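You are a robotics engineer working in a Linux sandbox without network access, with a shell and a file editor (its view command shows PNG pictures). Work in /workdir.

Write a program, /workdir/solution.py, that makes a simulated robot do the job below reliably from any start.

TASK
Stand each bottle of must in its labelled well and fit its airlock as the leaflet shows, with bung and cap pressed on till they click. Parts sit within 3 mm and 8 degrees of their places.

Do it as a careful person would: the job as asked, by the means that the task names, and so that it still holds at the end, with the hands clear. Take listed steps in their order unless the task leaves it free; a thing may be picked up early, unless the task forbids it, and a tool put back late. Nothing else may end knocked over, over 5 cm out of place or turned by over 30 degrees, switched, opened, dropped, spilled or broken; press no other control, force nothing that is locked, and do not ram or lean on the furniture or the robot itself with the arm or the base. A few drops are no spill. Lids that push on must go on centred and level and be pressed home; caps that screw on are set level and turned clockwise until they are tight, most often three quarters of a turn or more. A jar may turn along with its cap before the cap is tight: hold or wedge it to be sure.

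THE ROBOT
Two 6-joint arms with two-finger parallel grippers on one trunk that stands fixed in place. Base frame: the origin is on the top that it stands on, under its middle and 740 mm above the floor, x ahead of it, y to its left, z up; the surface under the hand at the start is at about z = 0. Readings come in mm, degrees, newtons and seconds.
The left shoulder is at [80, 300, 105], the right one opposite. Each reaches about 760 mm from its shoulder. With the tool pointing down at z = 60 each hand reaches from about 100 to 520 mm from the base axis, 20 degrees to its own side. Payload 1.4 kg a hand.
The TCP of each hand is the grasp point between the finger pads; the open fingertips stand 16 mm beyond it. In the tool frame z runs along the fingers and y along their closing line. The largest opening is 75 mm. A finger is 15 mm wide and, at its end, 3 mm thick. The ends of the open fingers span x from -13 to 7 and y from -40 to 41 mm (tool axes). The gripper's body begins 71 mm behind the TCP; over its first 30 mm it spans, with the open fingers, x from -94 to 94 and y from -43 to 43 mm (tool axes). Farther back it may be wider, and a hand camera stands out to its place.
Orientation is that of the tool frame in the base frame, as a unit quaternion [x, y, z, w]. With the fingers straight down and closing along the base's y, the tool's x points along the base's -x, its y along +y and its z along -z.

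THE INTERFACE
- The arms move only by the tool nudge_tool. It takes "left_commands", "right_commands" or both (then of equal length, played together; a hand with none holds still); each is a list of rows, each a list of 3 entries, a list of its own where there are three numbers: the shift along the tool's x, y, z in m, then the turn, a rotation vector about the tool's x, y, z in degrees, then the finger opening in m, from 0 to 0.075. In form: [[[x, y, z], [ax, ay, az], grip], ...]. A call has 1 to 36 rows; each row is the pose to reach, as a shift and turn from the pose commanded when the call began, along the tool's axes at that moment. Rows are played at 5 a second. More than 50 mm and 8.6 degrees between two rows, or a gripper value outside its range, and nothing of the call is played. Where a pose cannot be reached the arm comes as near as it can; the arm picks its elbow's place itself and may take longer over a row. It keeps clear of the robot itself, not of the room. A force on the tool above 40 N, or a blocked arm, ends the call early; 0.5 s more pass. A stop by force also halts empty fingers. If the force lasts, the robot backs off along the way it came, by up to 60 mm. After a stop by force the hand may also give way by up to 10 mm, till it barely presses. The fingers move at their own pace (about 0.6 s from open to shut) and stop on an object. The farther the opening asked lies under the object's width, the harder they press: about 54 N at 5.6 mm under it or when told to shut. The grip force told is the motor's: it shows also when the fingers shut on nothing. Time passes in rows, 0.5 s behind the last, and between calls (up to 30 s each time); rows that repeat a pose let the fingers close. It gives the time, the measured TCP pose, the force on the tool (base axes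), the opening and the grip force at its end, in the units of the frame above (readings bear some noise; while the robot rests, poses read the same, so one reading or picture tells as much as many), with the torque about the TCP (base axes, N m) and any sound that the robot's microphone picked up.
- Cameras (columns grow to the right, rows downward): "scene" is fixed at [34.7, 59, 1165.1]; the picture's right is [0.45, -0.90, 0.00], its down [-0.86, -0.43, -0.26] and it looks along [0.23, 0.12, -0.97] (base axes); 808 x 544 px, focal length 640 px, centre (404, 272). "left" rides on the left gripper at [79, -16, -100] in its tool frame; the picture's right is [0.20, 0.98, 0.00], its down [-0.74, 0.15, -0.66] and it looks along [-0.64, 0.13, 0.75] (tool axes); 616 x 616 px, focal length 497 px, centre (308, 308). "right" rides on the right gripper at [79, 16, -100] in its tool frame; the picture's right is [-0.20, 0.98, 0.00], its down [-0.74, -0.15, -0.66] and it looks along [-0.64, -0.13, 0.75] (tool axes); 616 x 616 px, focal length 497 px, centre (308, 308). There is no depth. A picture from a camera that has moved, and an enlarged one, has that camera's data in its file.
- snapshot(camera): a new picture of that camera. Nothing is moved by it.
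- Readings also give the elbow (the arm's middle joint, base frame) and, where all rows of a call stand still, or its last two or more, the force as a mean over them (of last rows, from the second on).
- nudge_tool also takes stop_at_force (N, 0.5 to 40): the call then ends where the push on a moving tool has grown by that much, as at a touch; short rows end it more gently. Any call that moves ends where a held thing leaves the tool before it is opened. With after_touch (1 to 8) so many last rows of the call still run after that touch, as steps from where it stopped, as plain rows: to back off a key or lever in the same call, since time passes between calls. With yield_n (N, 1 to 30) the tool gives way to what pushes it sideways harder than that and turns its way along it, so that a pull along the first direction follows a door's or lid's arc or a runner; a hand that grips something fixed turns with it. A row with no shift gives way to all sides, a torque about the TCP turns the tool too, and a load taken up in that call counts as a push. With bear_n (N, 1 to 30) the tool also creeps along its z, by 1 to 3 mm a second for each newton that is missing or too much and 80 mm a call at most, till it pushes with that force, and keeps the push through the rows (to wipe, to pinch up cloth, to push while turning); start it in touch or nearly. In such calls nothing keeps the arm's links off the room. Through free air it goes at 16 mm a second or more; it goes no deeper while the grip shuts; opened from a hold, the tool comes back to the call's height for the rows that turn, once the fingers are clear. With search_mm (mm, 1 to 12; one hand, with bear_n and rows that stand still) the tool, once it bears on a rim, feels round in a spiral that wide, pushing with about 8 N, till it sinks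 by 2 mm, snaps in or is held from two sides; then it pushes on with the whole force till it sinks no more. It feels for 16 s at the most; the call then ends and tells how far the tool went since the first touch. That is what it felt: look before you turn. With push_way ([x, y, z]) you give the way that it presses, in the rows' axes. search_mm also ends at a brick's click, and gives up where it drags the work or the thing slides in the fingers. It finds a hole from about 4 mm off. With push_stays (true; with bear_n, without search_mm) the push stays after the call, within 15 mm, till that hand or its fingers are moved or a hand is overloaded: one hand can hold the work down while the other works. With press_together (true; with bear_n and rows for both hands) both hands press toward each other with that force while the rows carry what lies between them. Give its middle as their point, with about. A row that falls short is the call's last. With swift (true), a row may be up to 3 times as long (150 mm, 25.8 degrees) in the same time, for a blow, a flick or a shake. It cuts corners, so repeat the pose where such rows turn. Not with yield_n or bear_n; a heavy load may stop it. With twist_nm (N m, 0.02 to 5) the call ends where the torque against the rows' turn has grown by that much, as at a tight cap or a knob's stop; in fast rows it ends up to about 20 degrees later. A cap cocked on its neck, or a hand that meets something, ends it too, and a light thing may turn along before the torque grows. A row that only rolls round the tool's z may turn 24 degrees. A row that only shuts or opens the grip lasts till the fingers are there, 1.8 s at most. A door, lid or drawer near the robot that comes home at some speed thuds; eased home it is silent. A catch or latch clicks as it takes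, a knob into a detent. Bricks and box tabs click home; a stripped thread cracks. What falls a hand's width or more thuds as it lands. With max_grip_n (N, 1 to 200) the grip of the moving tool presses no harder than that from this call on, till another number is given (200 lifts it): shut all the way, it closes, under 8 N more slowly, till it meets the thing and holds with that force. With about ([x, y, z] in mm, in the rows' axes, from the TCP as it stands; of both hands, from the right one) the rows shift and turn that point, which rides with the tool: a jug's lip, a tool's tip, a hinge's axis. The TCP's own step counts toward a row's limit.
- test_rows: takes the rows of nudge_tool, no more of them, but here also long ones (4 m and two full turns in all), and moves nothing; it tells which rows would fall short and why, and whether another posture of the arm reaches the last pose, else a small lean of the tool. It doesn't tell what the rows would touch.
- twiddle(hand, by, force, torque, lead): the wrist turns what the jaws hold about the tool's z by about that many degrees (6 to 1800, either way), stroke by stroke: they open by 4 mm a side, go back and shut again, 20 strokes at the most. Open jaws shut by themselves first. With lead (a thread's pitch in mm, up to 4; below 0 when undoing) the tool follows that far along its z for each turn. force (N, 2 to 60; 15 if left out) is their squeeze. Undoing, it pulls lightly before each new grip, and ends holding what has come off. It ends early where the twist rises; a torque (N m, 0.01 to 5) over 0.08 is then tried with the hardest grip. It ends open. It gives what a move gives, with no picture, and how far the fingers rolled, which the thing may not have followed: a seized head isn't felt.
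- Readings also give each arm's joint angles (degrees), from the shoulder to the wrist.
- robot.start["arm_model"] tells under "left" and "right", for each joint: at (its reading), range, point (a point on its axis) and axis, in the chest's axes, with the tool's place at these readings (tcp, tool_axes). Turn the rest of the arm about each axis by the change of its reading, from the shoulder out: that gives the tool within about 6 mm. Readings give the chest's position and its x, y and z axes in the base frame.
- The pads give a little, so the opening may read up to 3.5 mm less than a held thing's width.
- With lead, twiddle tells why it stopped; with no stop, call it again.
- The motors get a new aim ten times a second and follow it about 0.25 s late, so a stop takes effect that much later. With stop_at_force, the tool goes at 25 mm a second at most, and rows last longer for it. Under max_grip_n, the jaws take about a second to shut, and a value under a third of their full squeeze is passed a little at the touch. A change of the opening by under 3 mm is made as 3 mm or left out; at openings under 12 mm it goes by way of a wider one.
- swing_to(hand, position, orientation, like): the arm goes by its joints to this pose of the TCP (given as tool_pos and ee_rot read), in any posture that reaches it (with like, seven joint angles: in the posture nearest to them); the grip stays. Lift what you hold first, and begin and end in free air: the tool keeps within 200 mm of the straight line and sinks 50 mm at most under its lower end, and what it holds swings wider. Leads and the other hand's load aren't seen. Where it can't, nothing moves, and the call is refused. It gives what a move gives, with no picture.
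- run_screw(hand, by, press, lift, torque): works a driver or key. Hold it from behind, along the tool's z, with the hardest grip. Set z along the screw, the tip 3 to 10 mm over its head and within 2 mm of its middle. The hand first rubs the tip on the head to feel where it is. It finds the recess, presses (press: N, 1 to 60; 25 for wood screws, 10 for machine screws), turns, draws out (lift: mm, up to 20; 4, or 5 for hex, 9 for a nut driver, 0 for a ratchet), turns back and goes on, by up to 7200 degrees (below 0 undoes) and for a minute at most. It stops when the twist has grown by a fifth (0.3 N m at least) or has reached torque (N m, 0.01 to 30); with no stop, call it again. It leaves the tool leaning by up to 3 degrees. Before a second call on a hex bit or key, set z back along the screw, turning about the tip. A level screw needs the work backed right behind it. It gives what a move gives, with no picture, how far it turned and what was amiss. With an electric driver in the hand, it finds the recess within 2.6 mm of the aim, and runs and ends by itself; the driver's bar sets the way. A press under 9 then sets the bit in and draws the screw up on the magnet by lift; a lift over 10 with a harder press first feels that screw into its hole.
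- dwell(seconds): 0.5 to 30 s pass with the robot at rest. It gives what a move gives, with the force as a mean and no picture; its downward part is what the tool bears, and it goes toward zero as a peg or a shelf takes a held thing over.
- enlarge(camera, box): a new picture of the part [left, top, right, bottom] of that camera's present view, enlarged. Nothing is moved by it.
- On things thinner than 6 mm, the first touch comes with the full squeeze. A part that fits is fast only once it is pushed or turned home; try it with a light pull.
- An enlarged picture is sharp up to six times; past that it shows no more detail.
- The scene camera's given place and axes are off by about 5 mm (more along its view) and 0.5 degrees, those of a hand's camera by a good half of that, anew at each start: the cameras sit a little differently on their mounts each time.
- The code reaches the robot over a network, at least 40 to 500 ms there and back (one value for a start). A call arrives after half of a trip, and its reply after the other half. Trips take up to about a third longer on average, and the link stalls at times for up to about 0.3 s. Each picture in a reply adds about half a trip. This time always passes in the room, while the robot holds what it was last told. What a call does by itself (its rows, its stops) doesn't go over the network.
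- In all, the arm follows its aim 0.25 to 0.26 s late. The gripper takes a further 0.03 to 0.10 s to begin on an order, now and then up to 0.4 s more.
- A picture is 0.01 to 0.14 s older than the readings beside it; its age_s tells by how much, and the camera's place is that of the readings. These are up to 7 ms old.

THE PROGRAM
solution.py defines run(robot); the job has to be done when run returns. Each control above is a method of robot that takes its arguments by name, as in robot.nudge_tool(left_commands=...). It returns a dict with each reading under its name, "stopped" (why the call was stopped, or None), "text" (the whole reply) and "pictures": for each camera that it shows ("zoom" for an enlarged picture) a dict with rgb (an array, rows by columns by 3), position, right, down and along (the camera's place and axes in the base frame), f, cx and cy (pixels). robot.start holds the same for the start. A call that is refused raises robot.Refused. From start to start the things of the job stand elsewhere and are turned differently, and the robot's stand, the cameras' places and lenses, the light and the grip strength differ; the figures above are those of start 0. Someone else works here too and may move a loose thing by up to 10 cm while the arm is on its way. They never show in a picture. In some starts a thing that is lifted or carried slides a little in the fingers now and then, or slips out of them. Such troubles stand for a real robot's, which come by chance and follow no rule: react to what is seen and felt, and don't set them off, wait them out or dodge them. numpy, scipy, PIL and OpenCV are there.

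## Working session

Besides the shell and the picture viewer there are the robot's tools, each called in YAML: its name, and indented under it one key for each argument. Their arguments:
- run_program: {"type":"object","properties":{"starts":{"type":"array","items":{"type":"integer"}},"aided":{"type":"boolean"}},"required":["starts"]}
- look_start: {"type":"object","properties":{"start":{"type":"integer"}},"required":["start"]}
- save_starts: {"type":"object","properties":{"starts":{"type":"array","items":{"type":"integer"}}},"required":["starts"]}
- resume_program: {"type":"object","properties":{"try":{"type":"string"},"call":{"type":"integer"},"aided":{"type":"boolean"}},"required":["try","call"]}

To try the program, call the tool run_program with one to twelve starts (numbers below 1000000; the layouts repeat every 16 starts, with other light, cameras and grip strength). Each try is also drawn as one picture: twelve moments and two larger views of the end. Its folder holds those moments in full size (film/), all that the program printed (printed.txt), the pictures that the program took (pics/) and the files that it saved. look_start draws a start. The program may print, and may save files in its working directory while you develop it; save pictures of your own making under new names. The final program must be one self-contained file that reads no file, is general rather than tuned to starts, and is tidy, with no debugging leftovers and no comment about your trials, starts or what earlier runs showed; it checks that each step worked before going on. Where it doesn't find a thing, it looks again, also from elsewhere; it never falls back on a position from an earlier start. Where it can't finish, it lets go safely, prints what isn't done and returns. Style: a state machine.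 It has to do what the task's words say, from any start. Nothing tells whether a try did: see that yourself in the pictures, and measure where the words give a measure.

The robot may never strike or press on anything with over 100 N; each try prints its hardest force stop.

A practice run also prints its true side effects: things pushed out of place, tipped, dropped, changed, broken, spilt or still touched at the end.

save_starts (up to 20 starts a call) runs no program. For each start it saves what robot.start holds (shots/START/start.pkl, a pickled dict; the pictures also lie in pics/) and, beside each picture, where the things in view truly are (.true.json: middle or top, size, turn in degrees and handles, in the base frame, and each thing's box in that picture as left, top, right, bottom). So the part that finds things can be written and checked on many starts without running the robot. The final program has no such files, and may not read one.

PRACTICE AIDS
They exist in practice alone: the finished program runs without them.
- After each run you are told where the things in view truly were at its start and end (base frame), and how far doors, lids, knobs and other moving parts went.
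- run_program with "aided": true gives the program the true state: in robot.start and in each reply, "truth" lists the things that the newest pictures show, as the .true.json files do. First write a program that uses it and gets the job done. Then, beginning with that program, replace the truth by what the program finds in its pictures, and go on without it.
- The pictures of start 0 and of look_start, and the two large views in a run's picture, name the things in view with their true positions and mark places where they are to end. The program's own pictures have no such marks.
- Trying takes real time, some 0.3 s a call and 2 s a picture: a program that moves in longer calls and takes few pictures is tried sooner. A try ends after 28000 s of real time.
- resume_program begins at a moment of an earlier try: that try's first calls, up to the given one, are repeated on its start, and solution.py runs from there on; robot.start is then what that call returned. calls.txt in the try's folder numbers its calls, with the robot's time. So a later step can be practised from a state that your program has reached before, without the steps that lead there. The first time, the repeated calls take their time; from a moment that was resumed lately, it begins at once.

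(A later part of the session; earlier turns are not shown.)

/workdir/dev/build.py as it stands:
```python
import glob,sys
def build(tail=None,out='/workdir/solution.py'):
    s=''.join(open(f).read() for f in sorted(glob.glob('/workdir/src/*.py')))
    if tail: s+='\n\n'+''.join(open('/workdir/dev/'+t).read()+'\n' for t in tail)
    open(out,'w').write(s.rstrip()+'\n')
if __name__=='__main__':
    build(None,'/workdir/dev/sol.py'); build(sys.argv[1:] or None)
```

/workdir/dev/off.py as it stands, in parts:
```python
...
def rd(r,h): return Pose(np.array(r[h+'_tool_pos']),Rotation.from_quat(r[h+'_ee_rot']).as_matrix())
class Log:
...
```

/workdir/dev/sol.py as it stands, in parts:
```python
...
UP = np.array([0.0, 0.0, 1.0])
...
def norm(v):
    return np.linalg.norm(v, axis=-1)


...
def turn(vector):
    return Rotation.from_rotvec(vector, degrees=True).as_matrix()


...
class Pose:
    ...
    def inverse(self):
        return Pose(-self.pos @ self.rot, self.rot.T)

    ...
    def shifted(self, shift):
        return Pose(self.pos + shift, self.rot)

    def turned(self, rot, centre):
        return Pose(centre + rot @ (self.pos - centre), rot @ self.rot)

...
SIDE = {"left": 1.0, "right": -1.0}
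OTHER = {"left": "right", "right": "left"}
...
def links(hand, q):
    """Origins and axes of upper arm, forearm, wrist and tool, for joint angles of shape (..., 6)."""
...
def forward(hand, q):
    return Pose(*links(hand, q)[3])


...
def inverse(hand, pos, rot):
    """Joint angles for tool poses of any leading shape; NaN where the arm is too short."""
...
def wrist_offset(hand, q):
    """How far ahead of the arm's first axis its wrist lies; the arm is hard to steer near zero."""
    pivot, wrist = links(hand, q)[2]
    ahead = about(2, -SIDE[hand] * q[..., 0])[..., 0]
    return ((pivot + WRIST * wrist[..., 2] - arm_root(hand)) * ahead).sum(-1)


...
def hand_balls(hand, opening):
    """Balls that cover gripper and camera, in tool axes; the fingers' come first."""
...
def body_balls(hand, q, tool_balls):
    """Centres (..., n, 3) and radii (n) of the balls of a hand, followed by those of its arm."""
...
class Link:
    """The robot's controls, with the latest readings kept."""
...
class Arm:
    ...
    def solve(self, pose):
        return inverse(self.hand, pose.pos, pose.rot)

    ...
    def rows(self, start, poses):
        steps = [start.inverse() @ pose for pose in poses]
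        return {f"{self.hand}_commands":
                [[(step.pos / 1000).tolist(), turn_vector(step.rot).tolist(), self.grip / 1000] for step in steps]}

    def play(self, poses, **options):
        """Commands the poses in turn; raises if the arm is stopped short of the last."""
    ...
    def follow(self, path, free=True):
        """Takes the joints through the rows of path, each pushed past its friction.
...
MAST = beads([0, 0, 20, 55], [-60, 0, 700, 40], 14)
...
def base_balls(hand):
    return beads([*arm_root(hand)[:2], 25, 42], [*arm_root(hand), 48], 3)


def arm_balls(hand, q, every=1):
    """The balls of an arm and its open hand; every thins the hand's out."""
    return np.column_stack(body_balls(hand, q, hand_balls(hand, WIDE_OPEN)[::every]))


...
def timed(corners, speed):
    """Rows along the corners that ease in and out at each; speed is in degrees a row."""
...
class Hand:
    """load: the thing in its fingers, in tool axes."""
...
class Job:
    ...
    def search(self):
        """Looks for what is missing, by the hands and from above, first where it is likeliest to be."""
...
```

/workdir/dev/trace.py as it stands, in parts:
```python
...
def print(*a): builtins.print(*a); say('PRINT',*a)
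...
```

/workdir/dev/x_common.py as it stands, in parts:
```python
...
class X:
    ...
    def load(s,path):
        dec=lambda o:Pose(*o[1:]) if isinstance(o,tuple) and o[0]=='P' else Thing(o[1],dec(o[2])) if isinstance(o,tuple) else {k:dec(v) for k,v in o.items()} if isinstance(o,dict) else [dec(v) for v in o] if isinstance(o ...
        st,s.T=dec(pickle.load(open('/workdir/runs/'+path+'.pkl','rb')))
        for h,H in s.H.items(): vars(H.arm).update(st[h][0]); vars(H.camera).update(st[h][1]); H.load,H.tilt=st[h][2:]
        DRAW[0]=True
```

```bash
cd /workdir; cat dev/lg.sh; cd runs/034_start50; grep -n -E "STATE|PRINT|MOVE|FOUND|ADJUST|INSPECT|text|wells|calib" dev.txt | cut -c1-210 | head -120
```

```text
#!/bin/bash
# lg.sh run from to : compact log
awk -v a=$2 -v b=$3 '{n=substr($1,2)+0} n>=a && n<=b' /workdir/runs/$1*/dev.txt | grep -v -E "    trim|${4:-    fit}|  offset|stops so far: [0-9]+'\]|map \+  -  missing|  wells|STATE (release|choose)" | sed 's/opening/o/g; s/  */ /g; s/\[ /[/g; s/ is not to be seen where it should be/ unseen/; s/PRINT Setback in/!!/; s/STATE //' | cut -c1-170 | tr '\n' '|'; echo
1:[2] STATE prepare t=0
2:[4]   calib 0.85 [  81.24  -15.31 -101.8 ]
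3:[6]   calib 0.8875 [  81.25  -15.28 -101.89]
4:[8]   calib 0.875 [  78.78   17.74 -102.17]
5:[10]   calib 1.0 [  79.15   17.8  -102.4 ]
6:[10] STATE survey t=16
9:[22] STATE explore t=28
10:[65] STATE calibrate t=110
11:[65]   ADJUST [ 0.7 -2.1  2.7  0.4  0.2 -0.2] [-0.3 -0.1 -0.2  0.1  1.2 -2.8] [-0.5 -0.3 -0.1 -6.1 -1.3  4. ] [15, 15, 2, 8, 6, 3, 5, 2, 5, 5, 3, 9]
12:[65]   ADJUST [ 1.  -2.3  1.3  0.5  0.1 -0.1] [ 0.1 -0.7 -0.3 -0.1  1.3 -1.9] [-0.3 -0.3 -0.2 -6.4 -1.2  4.2] [15, 14, 2, 7, 7, 4, 4, 2, 4, 5, 3, 7]
14:[65]   wells {}
16:[65]   wells {}
18:[65]   wells {}
20:[65]   wells {}
22:[65]   wells {}
24:[65]   wells {}
26:[65]   wells {}
28:[65]   wells {}
30:[65]   wells {}
32:[65]   wells {}
34:[65]   wells {}
36:[65]   wells {}
37:[67] STATE choose t=139
39:[72] STATE search t=139
53:[133] STATE choose t=264
55:[138] STATE read_wells t=264
58:[142]   wells {'plum': 96.0, 'grape': 0.0, 'quince': -96.0}
59:[143] STATE choose t=286
61:[148]   MOVE plum [412.  81.  71.] left tilt 35 cost 0.0+0.1 -> plum [276. 230.  10.]
62:[148] STATE fetch t=286
65:[150]   FOUND plum [-1.  -0.1  2. ] lean [-0.5  0.9] blur 3.1
72:[160] STATE carry t=320
77:[163] STATE insert t=334
89:[172] STATE centre t=348
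95:[178] STATE release t=358
96:[181] STATE verify t=363
100:[182]   INSPECT plum [ 0.48  0.46 -1.22] [-0.79  1.38] ang 0.5 True
101:[183] STATE choose t=371
103:[188]   MOVE quince [282. 513.  71.] left tilt 35 cost 0.0+0.1 -> quince [294.  39.  10.]
104:[188] STATE fetch t=371
107:[190]   FOUND quince [-2.1  3.5  1.2] lean [-0.4 -1.2] blur 3.4
114:[202] STATE carry t=402
119:[206] STATE insert t=421
135:[221] STATE centre t=446
146:[230] STATE release t=460
147:[233] STATE verify t=466
151:[234]   INSPECT quince [-0.09  0.32  0.36] [ 0.15 -0.03] ang 0.3 True
152:[235] STATE choose t=474
154:[240]   MOVE grape [509. 279.  71.] left tilt 35 cost 0.0+0.1 -> grape [285. 134.  10.]
155:[240] STATE fetch t=474
158:[242]   FOUND grape [-0.9  1.7  2. ] lean [-1.   0.1] blur 3.4
165:[254] STATE carry t=503
170:[257] STATE insert t=517
182:[269] STATE centre t=536
188:[273] STATE release t=543
189:[276] STATE verify t=548
193:[277]   INSPECT grape [-0.52  0.17  0.16] [-0.39 -0.01] ang 0.2 True
194:[278] STATE choose t=555
196:[283]   MOVE bung [112. 133.  14.] left tilt 28 cost 0.7+0.1 -> plum [276. 230. 136.]
197:[283] STATE fetch t=555
199:[285]   FOUND bung [-5.  -3.3 -1.4] lean [-0.   1.9] blur 3.0
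206:[298] STATE carry t=588
210:[300] STATE insert t=595
235:[323] STATE press t=634
239:[328]    text: None ['heard: snap']
242:[329] STATE release t=654
243:[332] STATE verify t=659
246:[333]   INSPECT bung [-1.2   0.19  0.91]  ang 0.8 True
247:[333] STATE choose t=659
249:[338]   MOVE bung [305. 361.  14.] left tilt 21 cost 7.8+1.3 -> quince [294.  39. 136.]
250:[338] STATE fetch t=659
252:[340]   FOUND bung [-1.1  1.3 -1.5] lean [-0.6 -0.8] blur 3.3
259:[352] STATE carry t=693
263:[355] STATE insert t=702
276:[365] STATE press t=720
278:[368]    text: None ['heard: snap']
281:[369] STATE release t=731
282:[372] STATE verify t=736
285:[373]   INSPECT bung [-0.87  0.79  0.77]  ang 1.4 True
286:[373] STATE choose t=736
288:[378]   MOVE bung [298. 377.  14.] left tilt 28 cost 0.2+0.1 -> grape [285. 134. 136.]
289:[378] STATE fetch t=736
292:[383] PRINT Setback in fetch: the bung is not to be seen where it should be
293:[383] STATE back_off t=746
294:[386] STATE choose t=758
296:[391]   MOVE bung [412. 282.  14.] left tilt 28 cost 1.6+0.1 -> grape [285. 134. 136.]
297:[391] STATE fetch t=758
299:[394]   FOUND bung [-0.6  0.2 -0.7] lean [-1.5 -0.3] blur 3.3
306:[405] STATE carry t=790
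310:[407] STATE insert t=797
327:[420] STATE press t=820
332:[426]    text: None ['heard: snap']
335:[427] STATE release t=844
336:[430] STATE verify t=849
339:[431]   INSPECT bung [-0.79  0.51  0.47]  ang 1.0 True
340:[431] STATE choose t=849
342:[436]   MOVE cup [ 130. -187.   32.] left tilt 42 cost 0.1+0.7 -> plum [276. 230. 144.]
343:[436] STATE fetch t=849
345:[438]   FOUND cup [-3.  -3.3  8.1] lean [0.3 2.2] blur 2.9
348:[443]    text: None ["left hand out of reach, approached as far as the arm can: row 3 (row 3: the arm would meet the robot's body; short by 8.0 mm and 0.0 degrees)"]
349:[443] PRINT Setback in fetch: the left arm was stopped: out of reach
350:[443] STATE back_off t=868
351:[447] STATE choose t=879
353:[452]   MOVE cup [ 130. -187.   32.] left tilt 56 cost 0.0+4.3 -> plum [276. 230. 144.]
354:[452] STATE fetch t=879
356:[454]   FOUND cup [-3.1 -3.4  8.7] lean [0.5 1.1] blur 2.9
359:[460]    text: None ["left hand out of reach, approached as far as the arm can: row 4 (row 4: the arm would meet the robot's body; short by 7.0 mm and 0.0 degrees)"]
360:[460] PRINT Setback in fetch: the left arm was stopped: out of reach
361:[460] STATE back_off t=900
362:[464] STATE choose t=910
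364:[469]   MOVE cup [ 130. -187.   32.] left tilt 42 cost 5.1+0.7 -> plum [276. 230. 144.]
365:[469] STATE fetch t=910
367:[471]   FOUND cup [-3.7 -3.3  7.9] lean [0.4 2.2] blur 2.9
370:[476]    text: None ["left hand out of reach, approached as far as the arm can: row 3 (row 3: the arm would meet the robot's body; short by 7.0 mm and 0.0 degrees)"]
371:[476] PRINT Setback in fetch: the left arm was stopped: out of reach
372:[476] STATE back_off t=930
373:[480] STATE choose t=941
375:[485]   MOVE cup [ 508. -103.   32.] left tilt 49 cost 6.4+2.0 -> plum [276. 230. 144.]
376:[485] STATE fetch t=941
378:[487]   FOUND cup [-4.3  0.9 14.7] lean [-1.3  1.3] blur 3.3
```

View /workdir/runs/034_start50/film.png

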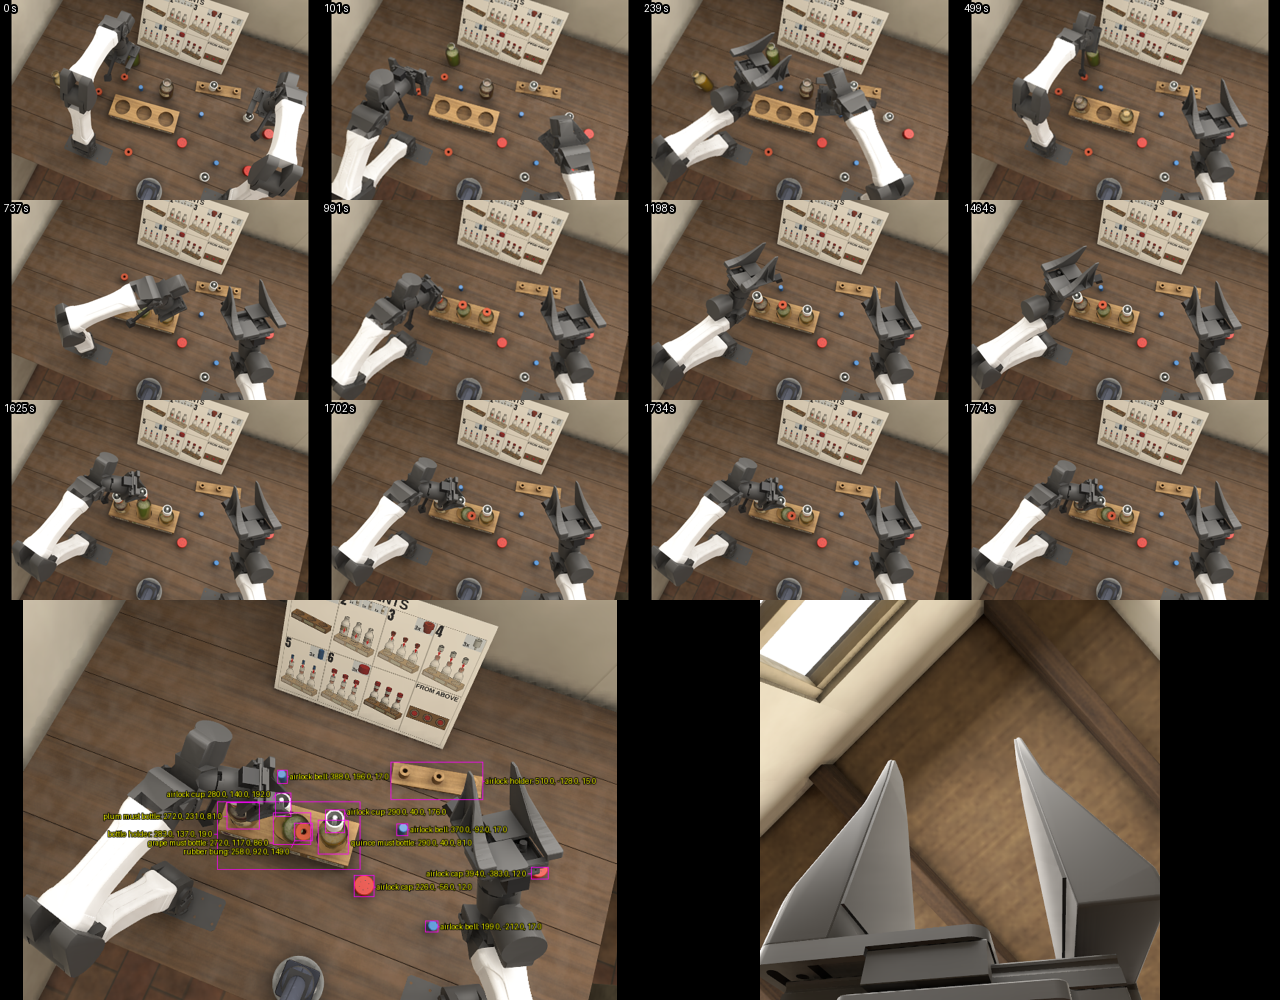

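```bash
cd /workdir; grep -n -E "PRINT|MOVE" runs/034_start50/dev.txt | cut -c1-130 | sed -n 14,50p
```

```text
371:[476] PRINT Setback in fetch: the left arm was stopped: out of reach
375:[485]   MOVE cup [ 508. -103.   32.] left tilt 49 cost 6.4+2.0 -> plum [276. 230. 144.]
414:[527]   MOVE cup [ 428. -284.   32.] right tilt 35 cost 0.0+0.1 -> quince [294.  39. 144.]
453:[571]   MOVE cup [ 130. -187.   32.] left tilt 42 cost 10.1+0.8 -> grape [285. 134. 144.]
460:[579] PRINT Setback in fetch: the left arm was stopped: out of reach
464:[588]   MOVE cup [ 130. -187.   32.] left tilt 56 cost 5.0+6.2 -> grape [285. 134. 144.]
471:[595] PRINT Setback in fetch: the left arm was stopped: out of reach
475:[604]   MOVE cup [ 130. -187.   32.] left tilt 42 cost 15.1+0.8 -> grape [285. 134. 144.]
482:[612] PRINT Setback in fetch: the left arm was stopped: out of reach
486:[621]   MOVE cup [ 130. -187.   32.] left tilt 56 cost 10.0+6.2 -> grape [285. 134. 144.]
499:[645] PRINT Setback in fetch: the left arm was stopped: out of reach
503:[654]   MOVE cup [ 130. -187.   32.] left tilt 42 cost 20.1+0.8 -> grape [285. 134. 144.]
510:[662] PRINT Setback in fetch: the left arm was stopped: out of reach
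514:[671]   MOVE cup [ 130. -187.   32.] left tilt 56 cost 15.0+6.2 -> grape [285. 134. 144.]
529:[701] PRINT Setback in fetch: the left arm was stopped: out of reach
533:[710]   MOVE cup [ 130. -187.   32.] left tilt 42 cost 25.1+0.8 -> grape [285. 134. 144.]
540:[718] PRINT Setback in fetch: the left arm was stopped: out of reach
544:[727]   MOVE cup [ 130. -187.   32.] left tilt 56 cost 20.0+6.2 -> grape [285. 134. 144.]
557:[751] PRINT Setback in fetch: the left arm was stopped: out of reach
561:[760]   MOVE cup [ 130. -187.   32.] left tilt 42 cost 30.1+0.8 -> grape [285. 134. 144.]
570:[773] PRINT Setback in fetch: the left arm was stopped: out of reach
574:[782]   MOVE cup [ 130. -187.   32.] left tilt 56 cost 25.0+6.2 -> grape [285. 134. 144.]
611:[843] PRINT Setback in insert: the cup is not to be seen where it should be
622:[856] PRINT Setback in insert: the bung below is not to be seen where it should be
641:[879] PRINT Setback in insert: the bung below is not to be seen where it should be
647:[887] PRINT Setback in carry: the bung below is not to be seen where it should be
653:[895] PRINT Setback in carry: the bung below is not to be seen where it should be
659:[903] PRINT Setback in carry: the bung below is not to be seen where it should be
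665:[911] PRINT Setback in carry: the bung below is not to be seen where it should be
671:[919] PRINT Setback in carry: the bung below is not to be seen where it should be
677:[927] PRINT Setback in carry: the bung below is not to be seen where it should be
683:[935] PRINT Setback in carry: the bung below is not to be seen where it should be
689:[943] PRINT Setback in carry: the bung below is not to be seen where it should be
695:[951] PRINT Setback in carry: the bung below is not to be seen where it should be
696:[951] PRINT Not done: the plum must lacks: bell, cap; the grape must lacks: cup, bell, cap; the quince must lacks: bell, cap
```

```bash
cd /workdir; awk '{n=substr($1,2)+0} n>=782 && n<=887' runs/034_start50/dev.txt | cut -c1-220; cat dev/off.py
```

```text
[782]   map +  -  missing []
[782]   MOVE cup [ 130. -187.   32.] left tilt 56 cost 25.0+6.2 -> grape [285. 134. 144.]
[782] STATE fetch t=1506
[784]     fit CUP s0.89 v0.80 at [ 128.9 -189.3   41.1] lean [0.7 1.5] moved 9.6 1.7
[784]   FOUND cup [-1.1 -2.7  9.1] lean [0.7 1.5] blur 2.9
[788]     trim [ 0.8 -6.   7.3]
[789]     fit CUP s0.92 v1.00 at [ 129.4 -189.1   40.7] lean [0.4 2.2] moved 0.6 0.7
[793]     trim [ 0.8 -4.2  4.9]
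[794]     fit CUP s0.95 v1.00 at [ 129.  -189.1   40.5] lean [0.5 2.1] moved 0.5 0.2
[798]     trim [ 0.9 -3.3  4. ]
[799]     fit CUP s0.94 v1.00 at [ 128.8 -188.6   40. ] lean [0.5 1.9] moved 0.8 0.2
[803]     trim [ 0.7 -3.7  4.1]
[804]     fit CUP s0.93 v1.00 at [ 129.3 -189.1   40.3] lean [0.5 2.2] moved 0.8 0.3
[808]     trim [ 1.1 -5.4  5.4]
[809]     fit CUP s0.94 v1.00 at [ 126.8 -189.4   40.9] lean [0.5 2. ] moved 2.6 0.1
[813]     trim [ 0.1 -1.5  1.3]
[814]     fit CUP s0.95 v1.00 at [ 128.8 -189.2   41. ] lean [0.5 2. ] moved 2.0 0.0
[817]     trim [-1.  -2.   2.3]
[818]     fit CUP s0.93 v1.00 at [ 128.6 -189.1   41.1] lean [0.6 2. ] moved 0.3 0.1
[821]     trim [ 0.7 -2.7  2.9]
[822]     fit CUP s0.95 v1.00 at [ 128.6 -188.7   40.5] lean [0.6 1.9] moved 0.8 0.2
[824]   shut 33.0 25.4 lever [ 4.13 -0.    5.03]
[826]     fit CUP s0.90 v0.77 at [ 131.  -181.1   91.4] lean [0.7 3.1] moved 1.2 0.2
[826] STATE carry t=1586
[828]     fit CUP s0.91 v0.77 at [253.9 140.1 216.8] lean [-5.4  0.7] moved 0.0 0.1
[828]     fit BUNG s0.98 v0.69 at [283.7 133.8 150.6] lean [-1.   0.6] moved 1.5 1.2
[828]   measure [-26.11   5.51  40.81] opening 33.0
[828] STATE insert t=1594
[832]     trim [-6.2 -2.3 -7.3]
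[833]     fit CUP s0.88 v0.77 at [272.7 135.4 196.9] lean [-7.7  5.9] moved 0.2 0.4
[833]     fit BUNG s0.92 v0.76 at [286.6 133.2 150.4] lean [-0.1 -0.3] moved 3.0 1.4
[833]   measure [-9.55 -1.08 21.05] opening 33.0
[837]     trim [ 0.1 -1.1 -9. ]
[838]     fit CUP s0.80 v0.77 at [283.6 135.8 195.1] lean [-4.8  4.4] moved 0.5 1.6
[838]     fit BUNG s0.93 v0.77 at [293.6 135.4 147.7] lean [ 4.  -0.8] moved 7.8 4.1
[838]   measure [-8.39 -1.87 21.1 ] opening 33.0
[842]     trim [11.7 -1.3 -3.9]
[843]     fit CUP s0.33 v0.77 at [303.7 137.1 197.2] lean [-1.9  2.4] moved 1.4 2.9
[843] PRINT Setback in insert: the cup is not to be seen where it should be
[843] STATE lift_clear t=1621
[849]   map +  - cup(130,-186) missing []
[849] STATE carry t=1624
[851]     fit CUP s0.88 v0.78 at [288.9 141.4 198.7] lean [ 0. -5.] moved 0.8 2.4
[851]     fit BUNG s0.93 v0.77 at [293.4 145.2 151.5] lean [4.8 4. ] moved 14.0 6.3
[851]   measure [-5.75 -2.12 20.72] opening 33.0
[851] STATE insert t=1629
[855]     trim [ 3.7 -1.5 -6.9]
[856]     fit CUP s0.60 v0.77 at [296.4 149.7 198. ] lean [-4.2  7.8] moved 0.1 0.3
[856]     fit BUNG s0.50 v0.77 at [301.4 146.7 150.2] lean [8.9 2.7] moved 8.2 4.4
[856] PRINT Setback in insert: the bung below is not to be seen where it should be
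[856] STATE lift_clear t=1638
[862]   map +  -  missing []
[862] STATE carry t=1642
[864]     fit CUP s0.89 v0.78 at [285.1 142.1 183.8] lean [ 3.  -4.2] moved 0.2 0.8
[864]     fit BUNG s0.87 v0.79 at [276.3 125.3 151.5] lean [-3.5 -2.8] moved 12.5 4.5
[864]   measure [ 7.08 19.14  5.1 ] opening 33.0
[864] STATE insert t=1649
[868]     trim [ -5.   3. -22.]
[869]     fit CUP s0.84 v0.81 at [268.8 124.7 183.8] lean [-2.3 -5.7] moved 0.5 1.2
[869]     fit BUNG s0.56 v0.78 at [268.1 118.8 155. ] lean [ -8.2 -11.1] moved 11.1 9.7
[869]   measure [1.36 8.37 0.96] opening 33.0
[873]     trim [ -9.    3.3 -23.5]
[874]     fit CUP s0.84 v0.81 at [253.7 110.9 184. ] lean [ -4.1 -12.4] moved 0.2 0.2
[874]     fit BUNG s0.60 v0.75 at [271.7 116.5 153.6] lean [ -0.9 -13.1] moved 4.5 7.6
[874]   measure [-15.69   1.41   5.18] opening 33.0
[878]     trim [ -4.9   2.6 -22.1]
[879]     fit CUP s0.84 v0.81 at [269.7 105.5 183.6] lean [  5.9 -15.4] moved 0.0 0.0
[879]     fit BUNG s0.48 v0.78 at [267.9 113.4 158. ] lean [  5.9 -15.8] moved 6.6 7.4
[879] PRINT Setback in insert: the bung below is not to be seen where it should be
[879] STATE lift_clear t=1676
[885]   map +  -  missing []
[885] STATE carry t=1680
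[887]     fit CUP s0.84 v0.81 at [283.9 142.6 181.1] lean [ 1.6 -1.7] moved 0.0 0.2
[887]     fit BUNG s0.50 v0.78 at [282.3 134.7 154.1] lean [ 2.4 -1.8] moved 4.9 3.0
[887] PRINT Setback in carry: the bung below is not to be seen where it should be
[887] STATE lift_clear t=1688
import sys; sys.path.insert(0,'/workdir/dev')
from sol import *
import pickle,json,glob
np.set_printoptions(precision=2,suppress=True,linewidth=170)
def rd(r,h): return Pose(np.array(r[h+'_tool_pos']),Rotation.from_quat(r[h+'_ee_rot']).as_matrix())
class Log:
    def __init__(s,run):
        s.start,L=pickle.load(open(glob.glob('/workdir/runs/%s*'%run)[0]+'/log.pkl','rb')); s.L={n:(c,k,r) for n,c,k,r in L}
        s.dir=glob.glob('/workdir/runs/%s*'%run)[0]; files=[f for f in sorted(glob.glob(s.dir+'/pics/*.png'),key=lambda f:int(f.split('/')[-1].split('_')[0])) if '/000_' not in f]
        s.files=dict(zip([n for n,c,k,r in L if c in('snapshot','enlarge')],files))
    def pic(s,n):
        p=dict(list(s.L[n][2]['pictures'].values())[0]); p['rgb']=cv2.imdecode(p['rgb'],1) if p['rgb'] is not None else cv2.imread(s.files[n])[...,::-1].copy(); return p
    def readings(s,n):
        while n>0:
            if n in s.L and 'left_tool_pos' in s.L[n][2]: return s.L[n][2]
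            n-=1
        return s.start
    def view(s,n,mount_shift=(0,0,0),tint=None):
        h=s.L[n][1]['camera']; p=s.pic(n)
        if h=='scene': v=View(p); v.tint=tint; return v
        r=s.readings(n); tool=rd(r,h); eye=camera_pose(p)
        v=View(p,eye.shifted(tool.rot@np.array(mount_shift,float))); v.tool=tool; v.tint=None if tint is None else np.array(tint)
        v.doubt=np.array([10,10,8,3,3,8]); v.hide([tool.apply(c) for c in Fingers(r[h+'_opening']).hulls()],.7); return v
def draw(v,items,gain=1.2,flip=True):
    im=np.clip(v.rgb[...,::-1]*gain,0,255).astype(np.uint8)
    for shape,pose in items:
        px=traced(v,shape,pose,max(6/v.scale(pose.pos),.3))[1]
        for p in px[v.shows(px)]: cv2.circle(im,tuple(np.round(p*8).astype(int).tolist()),8,(0,255,0),-1,cv2.LINE_AA,3)
    return im[::-1,::-1].copy() if flip else im
def sheet(ims,cols,size,path='/workdir/v/a.png'):
    ims=[cv2.resize(i,(size,size*i.shape[0]//i.shape[1]),interpolation=cv2.INTER_AREA) for i in ims]
    H=max(i.shape[0] for i in ims); ims=[cv2.copyMakeBorder(i,0,H-i.shape[0],0,0,0) for i in ims]
    ims+=[ims[0]*0]*(-len(ims)%cols); cv2.imwrite(path,np.vstack([np.hstack(ims[i:i+cols]) for i in range(0,len(ims),cols)]))
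```

```bash
cd /workdir; export OMP_NUM_THREADS=1 OPENBLAS_NUM_THREADS=1; grep -h "text:" runs/034_start*/dev.txt | grep -v -E "snap" | cut -c1-200 | sort | uniq -c | sort -rn | head -30; grep -h "out of reach" runs/0[0-3][0-35-9]*/dev.txt | grep text | cut -c1-220 | head -10
cat > /tmp/q.py <<'E'
from off import *
import re
for run,h in (('034_start50','left'),('034_start52','right')):
    L=Log(run)
    for n,(c,k,r) in L.L.items():
        if 'out of reach' in r.get('text',''):
            p=rd(r,h); q=inverse(h,p.pos,p.rot); B=arm_balls(h,q)
            d=norm(B[:,None,:3]-MAST[:,:3])-B[:,None,3]-MAST[:,3]; i,j=np.unravel_index(d.argmin(),d.shape)
            o=base_balls(OTHER[h]); d2=norm(B[:,None,:3]-o[:,:3])-B[:,None,3]-o[:,3]
            print(n,p.pos.round(),q.round(),'mast gap %.0f'%d.min(),i,len(B),B[i].round(),'other base %.0f'%d2.min(),B[d2.min(1).argmin()].round())
E
cd dev; python3 /tmp/q.py 2>&1 || PYTHONPATH=/workdir/dev python3 /tmp/q.py
```

```text
      1 [773]    text: None ["left hand out of reach, approached as far as the arm can: row 2 (row 2: the arm would meet the robot's body; short by 4.0 mm and 0.0 degrees)"]
      1 [751]    text: None ["left hand out of reach, approached as far as the arm can: row 1 (row 1: the arm would meet the robot's body; short by 4.0 mm and 2.0 degrees)"]
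      1 [718]    text: None ["left hand out of reach, approached as far as the arm can: row 2 (row 2: the arm would meet the robot's body; short by 4.0 mm and 0.0 degrees)"]
      1 [701]    text: None ["left hand out of reach, approached as far as the arm can: row 1 (row 1: the arm would meet the robot's body; short by 7.0 mm and 3.0 degrees)"]
      1 [662]    text: None ["left hand out of reach, approached as far as the arm can: row 3 (row 3: the arm would meet the robot's body; short by 5.0 mm and 0.0 degrees)"]
      1 [645]    text: None ["left hand out of reach, approached as far as the arm can: row 5 (row 5: the arm would meet the robot's body; short by 11.0 mm and 1.0 degrees)"]
      1 [612]    text: None ["left hand out of reach, approached as far as the arm can: row 3 (row 3: the arm would meet the robot's body; short by 5.0 mm and 0.0 degrees)"]
      1 [595]    text: None ["left hand out of reach, approached as far as the arm can: row 3 (row 3: the arm would meet the robot's body; short by 7.0 mm and 1.0 degrees)"]
      1 [579]    text: None ["left hand out of reach, approached as far as the arm can: row 3 (row 3: the arm would meet the robot's body; short by 10.0 mm and 2.0 degrees)"]
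      1 [541]    text: None ["right hand out of reach, approached as far as the arm can: row 2 (row 2: the arm would meet the robot's body; short by 10.0 mm and 0.0 degrees)"]
      1 [476]    text: None ["left hand out of reach, approached as far as the arm can: row 3 (row 3: the arm would meet the robot's body; short by 7.0 mm and 0.0 degrees)"]
      1 [460]    text: None ["left hand out of reach, approached as far as the arm can: row 4 (row 4: the arm would meet the robot's body; short by 7.0 mm and 0.0 degrees)"]
      1 [443]    text: None ["left hand out of reach, approached as far as the arm can: row 3 (row 3: the arm would meet the robot's body; short by 8.0 mm and 0.0 degrees)"]
      1 [391]    text: stopped in row 14 (left hand): the held thing left the tool; the commanded pose is now the measured one ['stopped in row 14 (left hand): the held thing left the tool; the commanded pose
Traceback (most recent call last):
  File "/tmp/q.py", line 1, in <module>
    from off import *
ModuleNotFoundError: No module named 'off'Traceback (most recent call last):
  File "/tmp/q.py", line 1, in <module>
    from off import *
  File "/workdir/dev/off.py", line 2, in <module>
    from sol import *
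  File "/workdir/dev/sol.py", line 11, in <module>
    import cv2
ModuleNotFoundError: No module named 'cv2'
```

```bash
cd /workdir; export OMP_NUM_THREADS=1 OPENBLAS_NUM_THREADS=1; cp /tmp/q.py dev/q.py; python3 dev/q.py; grep -n -B12 -A3 "out of reach" runs/034_start52/dev.txt | cut -c1-170 | head -30
```

```text
443 [ 120. -168.   61.] [ 81.  19. 106.  13.  85.  -1.] mast gap 32 46 65 [ 93. -38.  82.  20.] other base 57 [  68. -192.  167.   20.]
460 [ 122. -172.   58.] [ 81.  14. 122. -13.  85.   0.] mast gap 30 46 65 [ 94. -40.  46.  20.] other base 68 [  83. -185.   55.    5.]
476 [ 122. -173.   64.] [ 81.  20. 104.  14.  86.  -0.] mast gap 34 46 65 [ 94. -43.  85.  20.] other base 54 [  76. -187.  127.   14.]
579 [ 121. -170.   57.] [ 81.  20. 104.  15.  84.  -1.] mast gap 34 46 65 [ 95. -40.  81.  20.] other base 52 [  71. -195.  164.   20.]
595 [ 120. -170.   57.] [ 80.  14. 121. -11.  82.  -0.] mast gap 31 46 65 [ 95. -38.  49.  20.] other base 70 [  76. -171.  107.   12.]
612 [ 122. -170.   58.] [ 80.  20. 103.  15.  82.  -3.] mast gap 40 46 65 [102. -39.  82.  20.] other base 54 [  70. -193.  164.   20.]
645 [ 125. -183.   56.] [ 79.  17. 123. -20.  80.  -3.] mast gap 41 61 65 [117.   4. 211.  42.] other base 60 [  86. -194.   53.    5.]
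662 [ 124. -175.   63.] [ 81.  20. 103.  14.  85.  -1.] mast gap 38 46 65 [ 97. -45.  84.  20.] other base 52 [  72. -199.  169.   20.]
701 [ 126. -187.   66.] [ 80.  16. 124. -24.  82.  -2.] mast gap 38 61 65 [113.  10. 210.  42.] other base 55 [  88. -198.   63.    5.]
718 [ 123. -177.   64.] [ 81.  20. 104.  12.  86.   1.] mast gap 35 46 65 [ 93. -47.  82.  20.] other base 51 [  77. -190.  128.   14.]
751 [ 127. -186.   64.] [ 81.  16. 122. -19.  86.   1.] mast gap 35 60 65 [105.  27. 246.  42.] other base 53 [  89. -201.   61.    5.]
773 [ 120. -174.   68.] [ 82.  18. 106.  11.  87.   2.] mast gap 29 46 65 [ 87. -44.  84.  20.] other base 55 [  74. -187.  132.   14.]
541 [ 152. -474.  103.] [-56. -38. 138.  49.  98.   2.] mast gap 87 52 65 [ -20. -182.  313.   48.] other base 435 [ -20. -182.  313.   48.]
398-[523] STATE release t=932
399-[524]   push 1.0 [-0.5, 1.0, 1.6] 33.3
400-[527] STATE verify t=940
401-[528]     fit ~CUP s0.95 v1.00 at [ 269.6 -119.6  186.9] lean [0.1 0. ] moved 2.6 1.7
402-[528]     fit BUNG s0.72 v0.37 at [ 269.1 -120.   151.7] lean [-1.6 -1.2] moved 1.6 0.7
403-[528]   INSPECT cup [ 0.78  0.63 -0.8 ]  ang 2.0 True
404-[528] STATE choose t=940
405-[538]   map +  - cup(481,-113) missing []
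406-[538]   MOVE cup [ 175. -532.   32.] right tilt 35 cost 0.0+0.1 -> grape [299. -28. 144.]
407-[538] STATE fetch t=940
408-[540]     fit CUP s0.77 v1.00 at [ 172.1 -531.4   31.6] lean [0.5 0. ] moved 3.0 0.5
409-[540]   FOUND cup [-2.9  0.6 -0.4] lean [0.5 0. ] blur 2.9
410:[541]    text: None ["right hand out of reach, approached as far as the arm can: row 2 (row 2: the arm would meet the robot's body; short by 10.0 mm and 0.0 degrees)"
411:[541] PRINT Setback in fetch: the right arm was stopped: out of reach
412-[541] STATE back_off t=957
413-[544] STATE choose t=966
414-[554]   map +  -  missing []
```

```bash
cd /workdir; export OMP_NUM_THREADS=1 OPENBLAS_NUM_THREADS=1; cat > dev/x7.py <<'E'
def run(robot):
    import pickle
    link=Link(robot); rng=np.random.default_rng(0); out=[]
    hands={h:Hand(link,h) for h in SIDE}
    for side,hand in hands.items():
        start, pitch = hand.arm.pose, links(side, hand.arm.joints)[2][1][:, 1]
        raised = start.turned(turn(-45 * pitch), start.pos).shifted(170 * UP)
        hand.arm.play([start.shifted(20 * UP)] + [raised] * 4)
    hands['right'].arm.follow(timed([hands['right'].arm.joints,np.array([-60,20,60,0,84,6.])],6))
    h='left'; arm=hands[h].arm; q0=arm.solve(arm.aim)
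    def gaps(q):
        c,r=body_balls(h,q,hand_balls(h,75))
        def g(B,s=slice(None)): return (norm(c[...,s,None,:]-B[:,:3])-r[s,None]-B[:,3]).min((-1,-2))
        return g(MAST),g(base_balls(h),slice(0,48)),g(base_balls('right')),(c[...,2]-r).min(-1)
    Q=rng.uniform([-100,-80,30,-80,50,-60],[120,60,165,85,130,60],(60000,6)); Q=Q[(wrist_offset(h,Q)>30)]
    G=gaps(Q); tool=links(h,Q)[3][1]; ok=(G[3]>-10)&(tool[:,2,2]<.3)
    sets=[Q[ok&(G[0]<10)&(G[0]>-30)&(G[1]>60)&(G[2]>60)&(Q[:,0]>0)][:90],Q[ok&(G[0]<60)&(G[1]>60)&(G[2]>60)&(Q[:,0]<0)][:50],Q[ok&(G[0]>120)&(G[1]<10)&(G[1]>-30)][:90],Q[ok&(G[0]>50)&(G[2]<20)&(G[2]>-30)][:30]]
    print([len(s) for s in sets])
    for kind,S in enumerate(sets):
        for q in S:
            sh=1-(1-np.arange(1,37)/36)**1.7; path=q0+sh[:,None]*(q-q0)
            try: r=robot.test_rows(**arm.rows(arm.aim,[forward(h,p) for p in path])); t=r['text']
            except robot.Refused as e: t='REFUSED '+str(e)
            out.append((kind,path,t))
    pickle.dump(out,open('probe.pkl','wb'))
    for k in (0,1,95,150): print(out[k][2][:500])
E
python3 dev/build.py x7.py
```

```text
(no output)
```

run_program:
  starts: [0]

```text
start 0: the program crashed; ended at 45 s after 108 calls; force stops 0; side effects: none; picture: runs/035_start0/film.png
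truly, at the start (base frame, mm): bottle holder middle [294.0, 241.0, 19.0], turned 76.0 degrees; plum must bottle middle [368.0, -8.0, 71.0], turned -62.0 degrees; airlock cup middle [169.0, -84.0, 32.0], turned 111.0 degrees; airlock bell middle [215.0, 55.0, 17.0], turned 24.0 degrees; grape must bottle middle [486.0, 436.0, 71.0], turned 124.0 degrees; airlock cup middle [323.0, -251.0, 32.0], turned 118.0 degrees; airlock bell middle [392.0, -212.0, 17.0], turned 153.0 degrees; quince must bottle middle [308.0, 494.0, 71.0], turned -150.0 degrees; airlock cup middle [540.0, -229.0, 17.0], turned -141.0 degrees; airlock bell middle [524.0, -177.0, 17.0], turned 77.0 degrees; rubber bung middle [470.0, 218.0, 14.0], turned 75.0 degrees; airlock cap middle [261.0, -76.0, 12.0], turned -95.0 degrees; rubber bung middle [155.0, 445.0, 14.0], turned 136.0 degrees; airlock cap middle [599.0, -41.0, 12.0], turned -127.0 degrees; rubber bung middle [408.0, 464.0, 14.0], turned -148.0 degrees; airlock holder middle [451.0, -237.0, 15.0], turned -92.0 degrees
truly, at the end (base frame, mm): bottle holder middle [294.0, 241.0, 19.0], turned 76.0 degrees; plum must bottle middle [368.0, -8.0, 71.0], turned -62.0 degrees; airlock cup middle [169.0, -84.0, 32.0], turned 111.0 degrees; airlock bell middle [215.0, 55.0, 17.0], turned 24.0 degrees; grape must bottle middle [486.0, 436.0, 71.0], turned 124.0 degrees; airlock cup middle [323.0, -251.0, 32.0], turned 118.0 degrees; airlock bell middle [392.0, -212.0, 17.0], turned 153.0 degrees; quince must bottle middle [308.0, 494.0, 71.0], turned -150.0 degrees; airlock cup middle [540.0, -229.0, 17.0], turned -141.0 degrees; airlock bell middle [524.0, -177.0, 17.0], turned 77.0 degrees; rubber bung middle [470.0, 218.0, 14.0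], turned 75.0 degrees; airlock cap middle [261.0, -76.0, 12.0], turned -95.0 degrees; airlock cap middle [599.0, -41.0, 12.0], turned -127.0 degrees; airlock cap middle [263.0, -421.0, 12.0], turned 29.0 degrees; leaflet middle [669.0, 233.0, 133.0], turned -94.0 degrees
[0, 0, 90, 13]
every row is in reach
every row is in reach
every row is in reach
Traceback (most recent call last):
  File "solution.py", line 2650, in run
    for k in (0,1,95,150): print(out[k][2][:500])
                                 ~~~^^^
IndexError: list index out of range
```

```bash
cd /workdir; sed -i 's/slice(0,48)/slice(0,47)/; s/for k in (0,1,95,150): print(out\[k\]\[2\]\[:500\])/for o in out[:2]: print(o[2][:400])/' dev/x7.py; python3 dev/build.py x7.py
```

```text
(no output)
```

run_program:
  starts: [0]

```text
start 0: the program ran to its end; ended at 84 s after 248 calls; force stops 0; side effects: none; picture: runs/036_start0/film.png
truly, at the start (base frame, mm): bottle holder middle [294.0, 241.0, 19.0], turned 76.0 degrees; plum must bottle middle [368.0, -8.0, 71.0], turned -62.0 degrees; airlock cup middle [169.0, -84.0, 32.0], turned 111.0 degrees; airlock bell middle [215.0, 55.0, 17.0], turned 24.0 degrees; grape must bottle middle [486.0, 436.0, 71.0], turned 124.0 degrees; airlock cup middle [323.0, -251.0, 32.0], turned 118.0 degrees; airlock bell middle [392.0, -212.0, 17.0], turned 153.0 degrees; quince must bottle middle [308.0, 494.0, 71.0], turned -150.0 degrees; airlock cup middle [540.0, -229.0, 17.0], turned -141.0 degrees; airlock bell middle [524.0, -177.0, 17.0], turned 77.0 degrees; rubber bung middle [470.0, 218.0, 14.0], turned 75.0 degrees; airlock cap middle [261.0, -76.0, 12.0], turned -95.0 degrees; rubber bung middle [155.0, 445.0,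 14.0], turned 136.0 degrees; airlock cap middle [599.0, -41.0, 12.0], turned -127.0 degrees; rubber bung middle [408.0, 464.0, 14.0], turned -148.0 degrees; airlock holder middle [451.0, -237.0, 15.0], turned -92.0 degrees
truly, at the end (base frame, mm): bottle holder middle [294.0, 241.0, 19.0], turned 76.0 degrees; plum must bottle middle [368.0, -8.0, 71.0], turned -62.0 degrees; airlock cup middle [169.0, -84.0, 32.0], turned 111.0 degrees; airlock bell middle [215.0, 55.0, 17.0], turned 24.0 degrees; grape must bottle middle [486.0, 436.0, 71.0], turned 124.0 degrees; airlock cup middle [323.0, -251.0, 32.0], turned 118.0 degrees; airlock bell middle [392.0, -212.0, 17.0], turned 153.0 degrees; quince must bottle middle [308.0, 494.0, 71.0], turned -150.0 degrees; airlock cup middle [540.0, -229.0, 17.0], turned -141.0 degrees; airlock bell middle [524.0, -177.0, 17.0], turned 77.0 degrees; rubber bung middle [470.0, 218.0, 14.0], turned 75.0 degrees; airlock cap middle [261.0, -76.0, 12.0], turned -95.0 degrees; airlock cap middle [599.0, -41.0, 12.0], turned -127.0 degrees; airlock cap middle [263.0, -421.0, 12.0], turned 29.0 degrees; leaflet middle [669.0, 233.0, 133.0], turned -94.0 degrees
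[90, 50, 90, 13]
every row is in reach
left hand would fall short: row 26, 27, 28, 29, 30, 31, 32, 33, 34, 35, 36 (row 26: the arm would meet the robot's body; short by 18.0 mm and 2.0 degrees; no clear posture reaches the last pose from here)
```

```bash
cd /workdir; export OMP_NUM_THREADS=1 OPENBLAS_NUM_THREADS=1; cat > dev/q.py <<'E'
from off import *
import re,collections
out=pickle.load(open('/workdir/runs/036_start0/probe.pkl','rb')); h='left'
print(collections.Counter((k,re.sub(r'[\d.]+','',re.search(r'\(row \d+: ([^;]*)',t).group(1)) if '(row' in t else t[:30]) for k,p,t in out))
rows=[]
for k,p,t in out:
    m=re.search(r'\(row (\d+): ([^;]*); short by ([\d.]+)',t)
    n=int(m.group(1))-1 if m else None
    if m and 'body' not in m.group(2): rows.append((k,p[:n],None)); continue
    rows.append((k,p[:n],None if n is None else p[n]))
def gs(q):
    c,r=body_balls(h,q,hand_balls(h,75))
    def g(B,s=slice(None)):
        d=(norm(c[...,s,None,:]-B[:,:3])-r[s,None]-B[:,3]).min(-1); return d
    return g(MAST),g(base_balls(h),slice(0,47)),g(base_balls('right')),c
for kind in range(4):
    F=[np.array([g.min() for g in gs(p)[:3]]) for k,p,b in rows if k==kind and len(p)]
    print('kind',kind,'free min gaps',np.percentile([f[[0,0,1,2][kind]] for f in F],[0,10,50,90,100]).round())
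    B=[b for k,p,b in rows if k==kind and b is not None]
    o=[]
    for b in B:
        G=gs(b); g=G[[0,0,1,2][kind]]; i=g.argmin(); o.append((round(g.min()),int(i),G[3][i].round().astype(int).tolist()))
    print('  hits',len(B),*sorted(o,reverse=True)[:45])
E
python3 dev/q.py
```

```text
Counter({(2, "the arm would meet the robot's body"): 85, (0, 'every row is in reach'): 66, (1, 'every row is in reach'): 50, (0, "the arm would meet the robot's body"): 21, (3, 'the arm would meet the other arm'): 6, (2, 'every row is in reach'): 5, (3, 'every row is in reach'): 5, (0, 'the arm would meet the other arm'): 3, (3, "the arm would meet the robot's body"): 2})
kind 0 free min gaps [-71. -52. -19.   3.  63.]
  hits 21 (-7, 46, [41, -52, 37]) (-16, 13, [-61, 17, 329]) (-20, 19, [-4, -51, 124]) (-29, 25, [-16, 35, 152]) (-29, 9, [-14, -16, 446]) (-36, 23, [-19, 21, 321]) (-37, 17, [-41, 8, 269]) (-43, 61, [35, 9, 186]) (-43, 26, [-8, -11, 252]) (-44, 15, [-31, 5, 231]) (-48, 16, [-28, 3, 228]) (-51, 19, [-40, 1, 286]) (-52, 60, [20, 12, 233]) (-53, 46, [-2, -13, 171]) (-57, 24, [-39, 2, 391]) (-58, 18, [-9, -5, 182]) (-65, 64, [-10, 14, 296]) (-68, 59, [-21, 3, 314]) (-69, 57, [-18, 16, 339]) (-70, 59, [-36, 9, 370]) (-72, 60, [-24, 0, 400])
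kind 1 free min gaps [-27.  -8.  29.  50.  57.]
  hits 0
kind 2 free min gaps [-5.  5. 15. 28. 55.]
  hits 85 (48, 19, [136, 386, 107]) (39, 46, [86, 276, 207]) (37, 46, [16, 384, 149]) (30, 46, [118, 316, 182]) (29, 46, [80, 375, 163]) (26, 46, [134, 311, 161]) (24, 13, [121, 341, 69]) (24, 0, [65, 374, 64]) (23, 46, [38, 356, 173]) (23, 46, [38, 306, 193]) (23, 13, [132, 311, 59]) (20, 46, [104, 366, 141]) (20, 19, [123, 348, 141]) (19, 46, [111, 263, 164]) (19, 46, [108, 306, 178]) (19, 46, [78, 268, 184]) (19, 46, [49, 297, 191]) (18, 46, [108, 319, 174]) (17, 46, [75, 284, 187]) (17, 19, [141, 287, 87]) (16, 46, [144, 304, 109]) (16, 3, [130, 295, 122]) (15, 46, [118, 281, 162]) (15, 46, [110, 305, 171]) (15, 46, [103, 252, 157]) (15, 46, [78, 366, 152]) (15, 19, [132, 260, 102]) (14, 46, [136, 293, 136]) (14, 46, [80, 356, 162]) (14, 13, [107, 344, 66]) (14, 3, [130, 304, 108]) (13, 46, [136, 316, 70]) (13, 46, [122, 348, 128]) (13, 46, [95, 333, 171]) (12, 46, [128, 321, 141]) (12, 46, [98, 318, 173]) (12, 19, [121, 349, 94]) (11, 46, [103, 277, 167]) (11, 46, [99, 341, 160]) (11, 46, [95, 274, 171]) (11, 6, [131, 311, 134]) (11, 6, [116, 353, 95]) (11, 6, [100, 364, 62]) (10, 6, [123, 261, 64]) (10, 6, [52, 229, 131])
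kind 3 free min gaps [-10.   2.  16.  38.  63.]
  hits 2 (18, 46, [119, -242, 56]) (-3, 13, [85, -258, 95])
```

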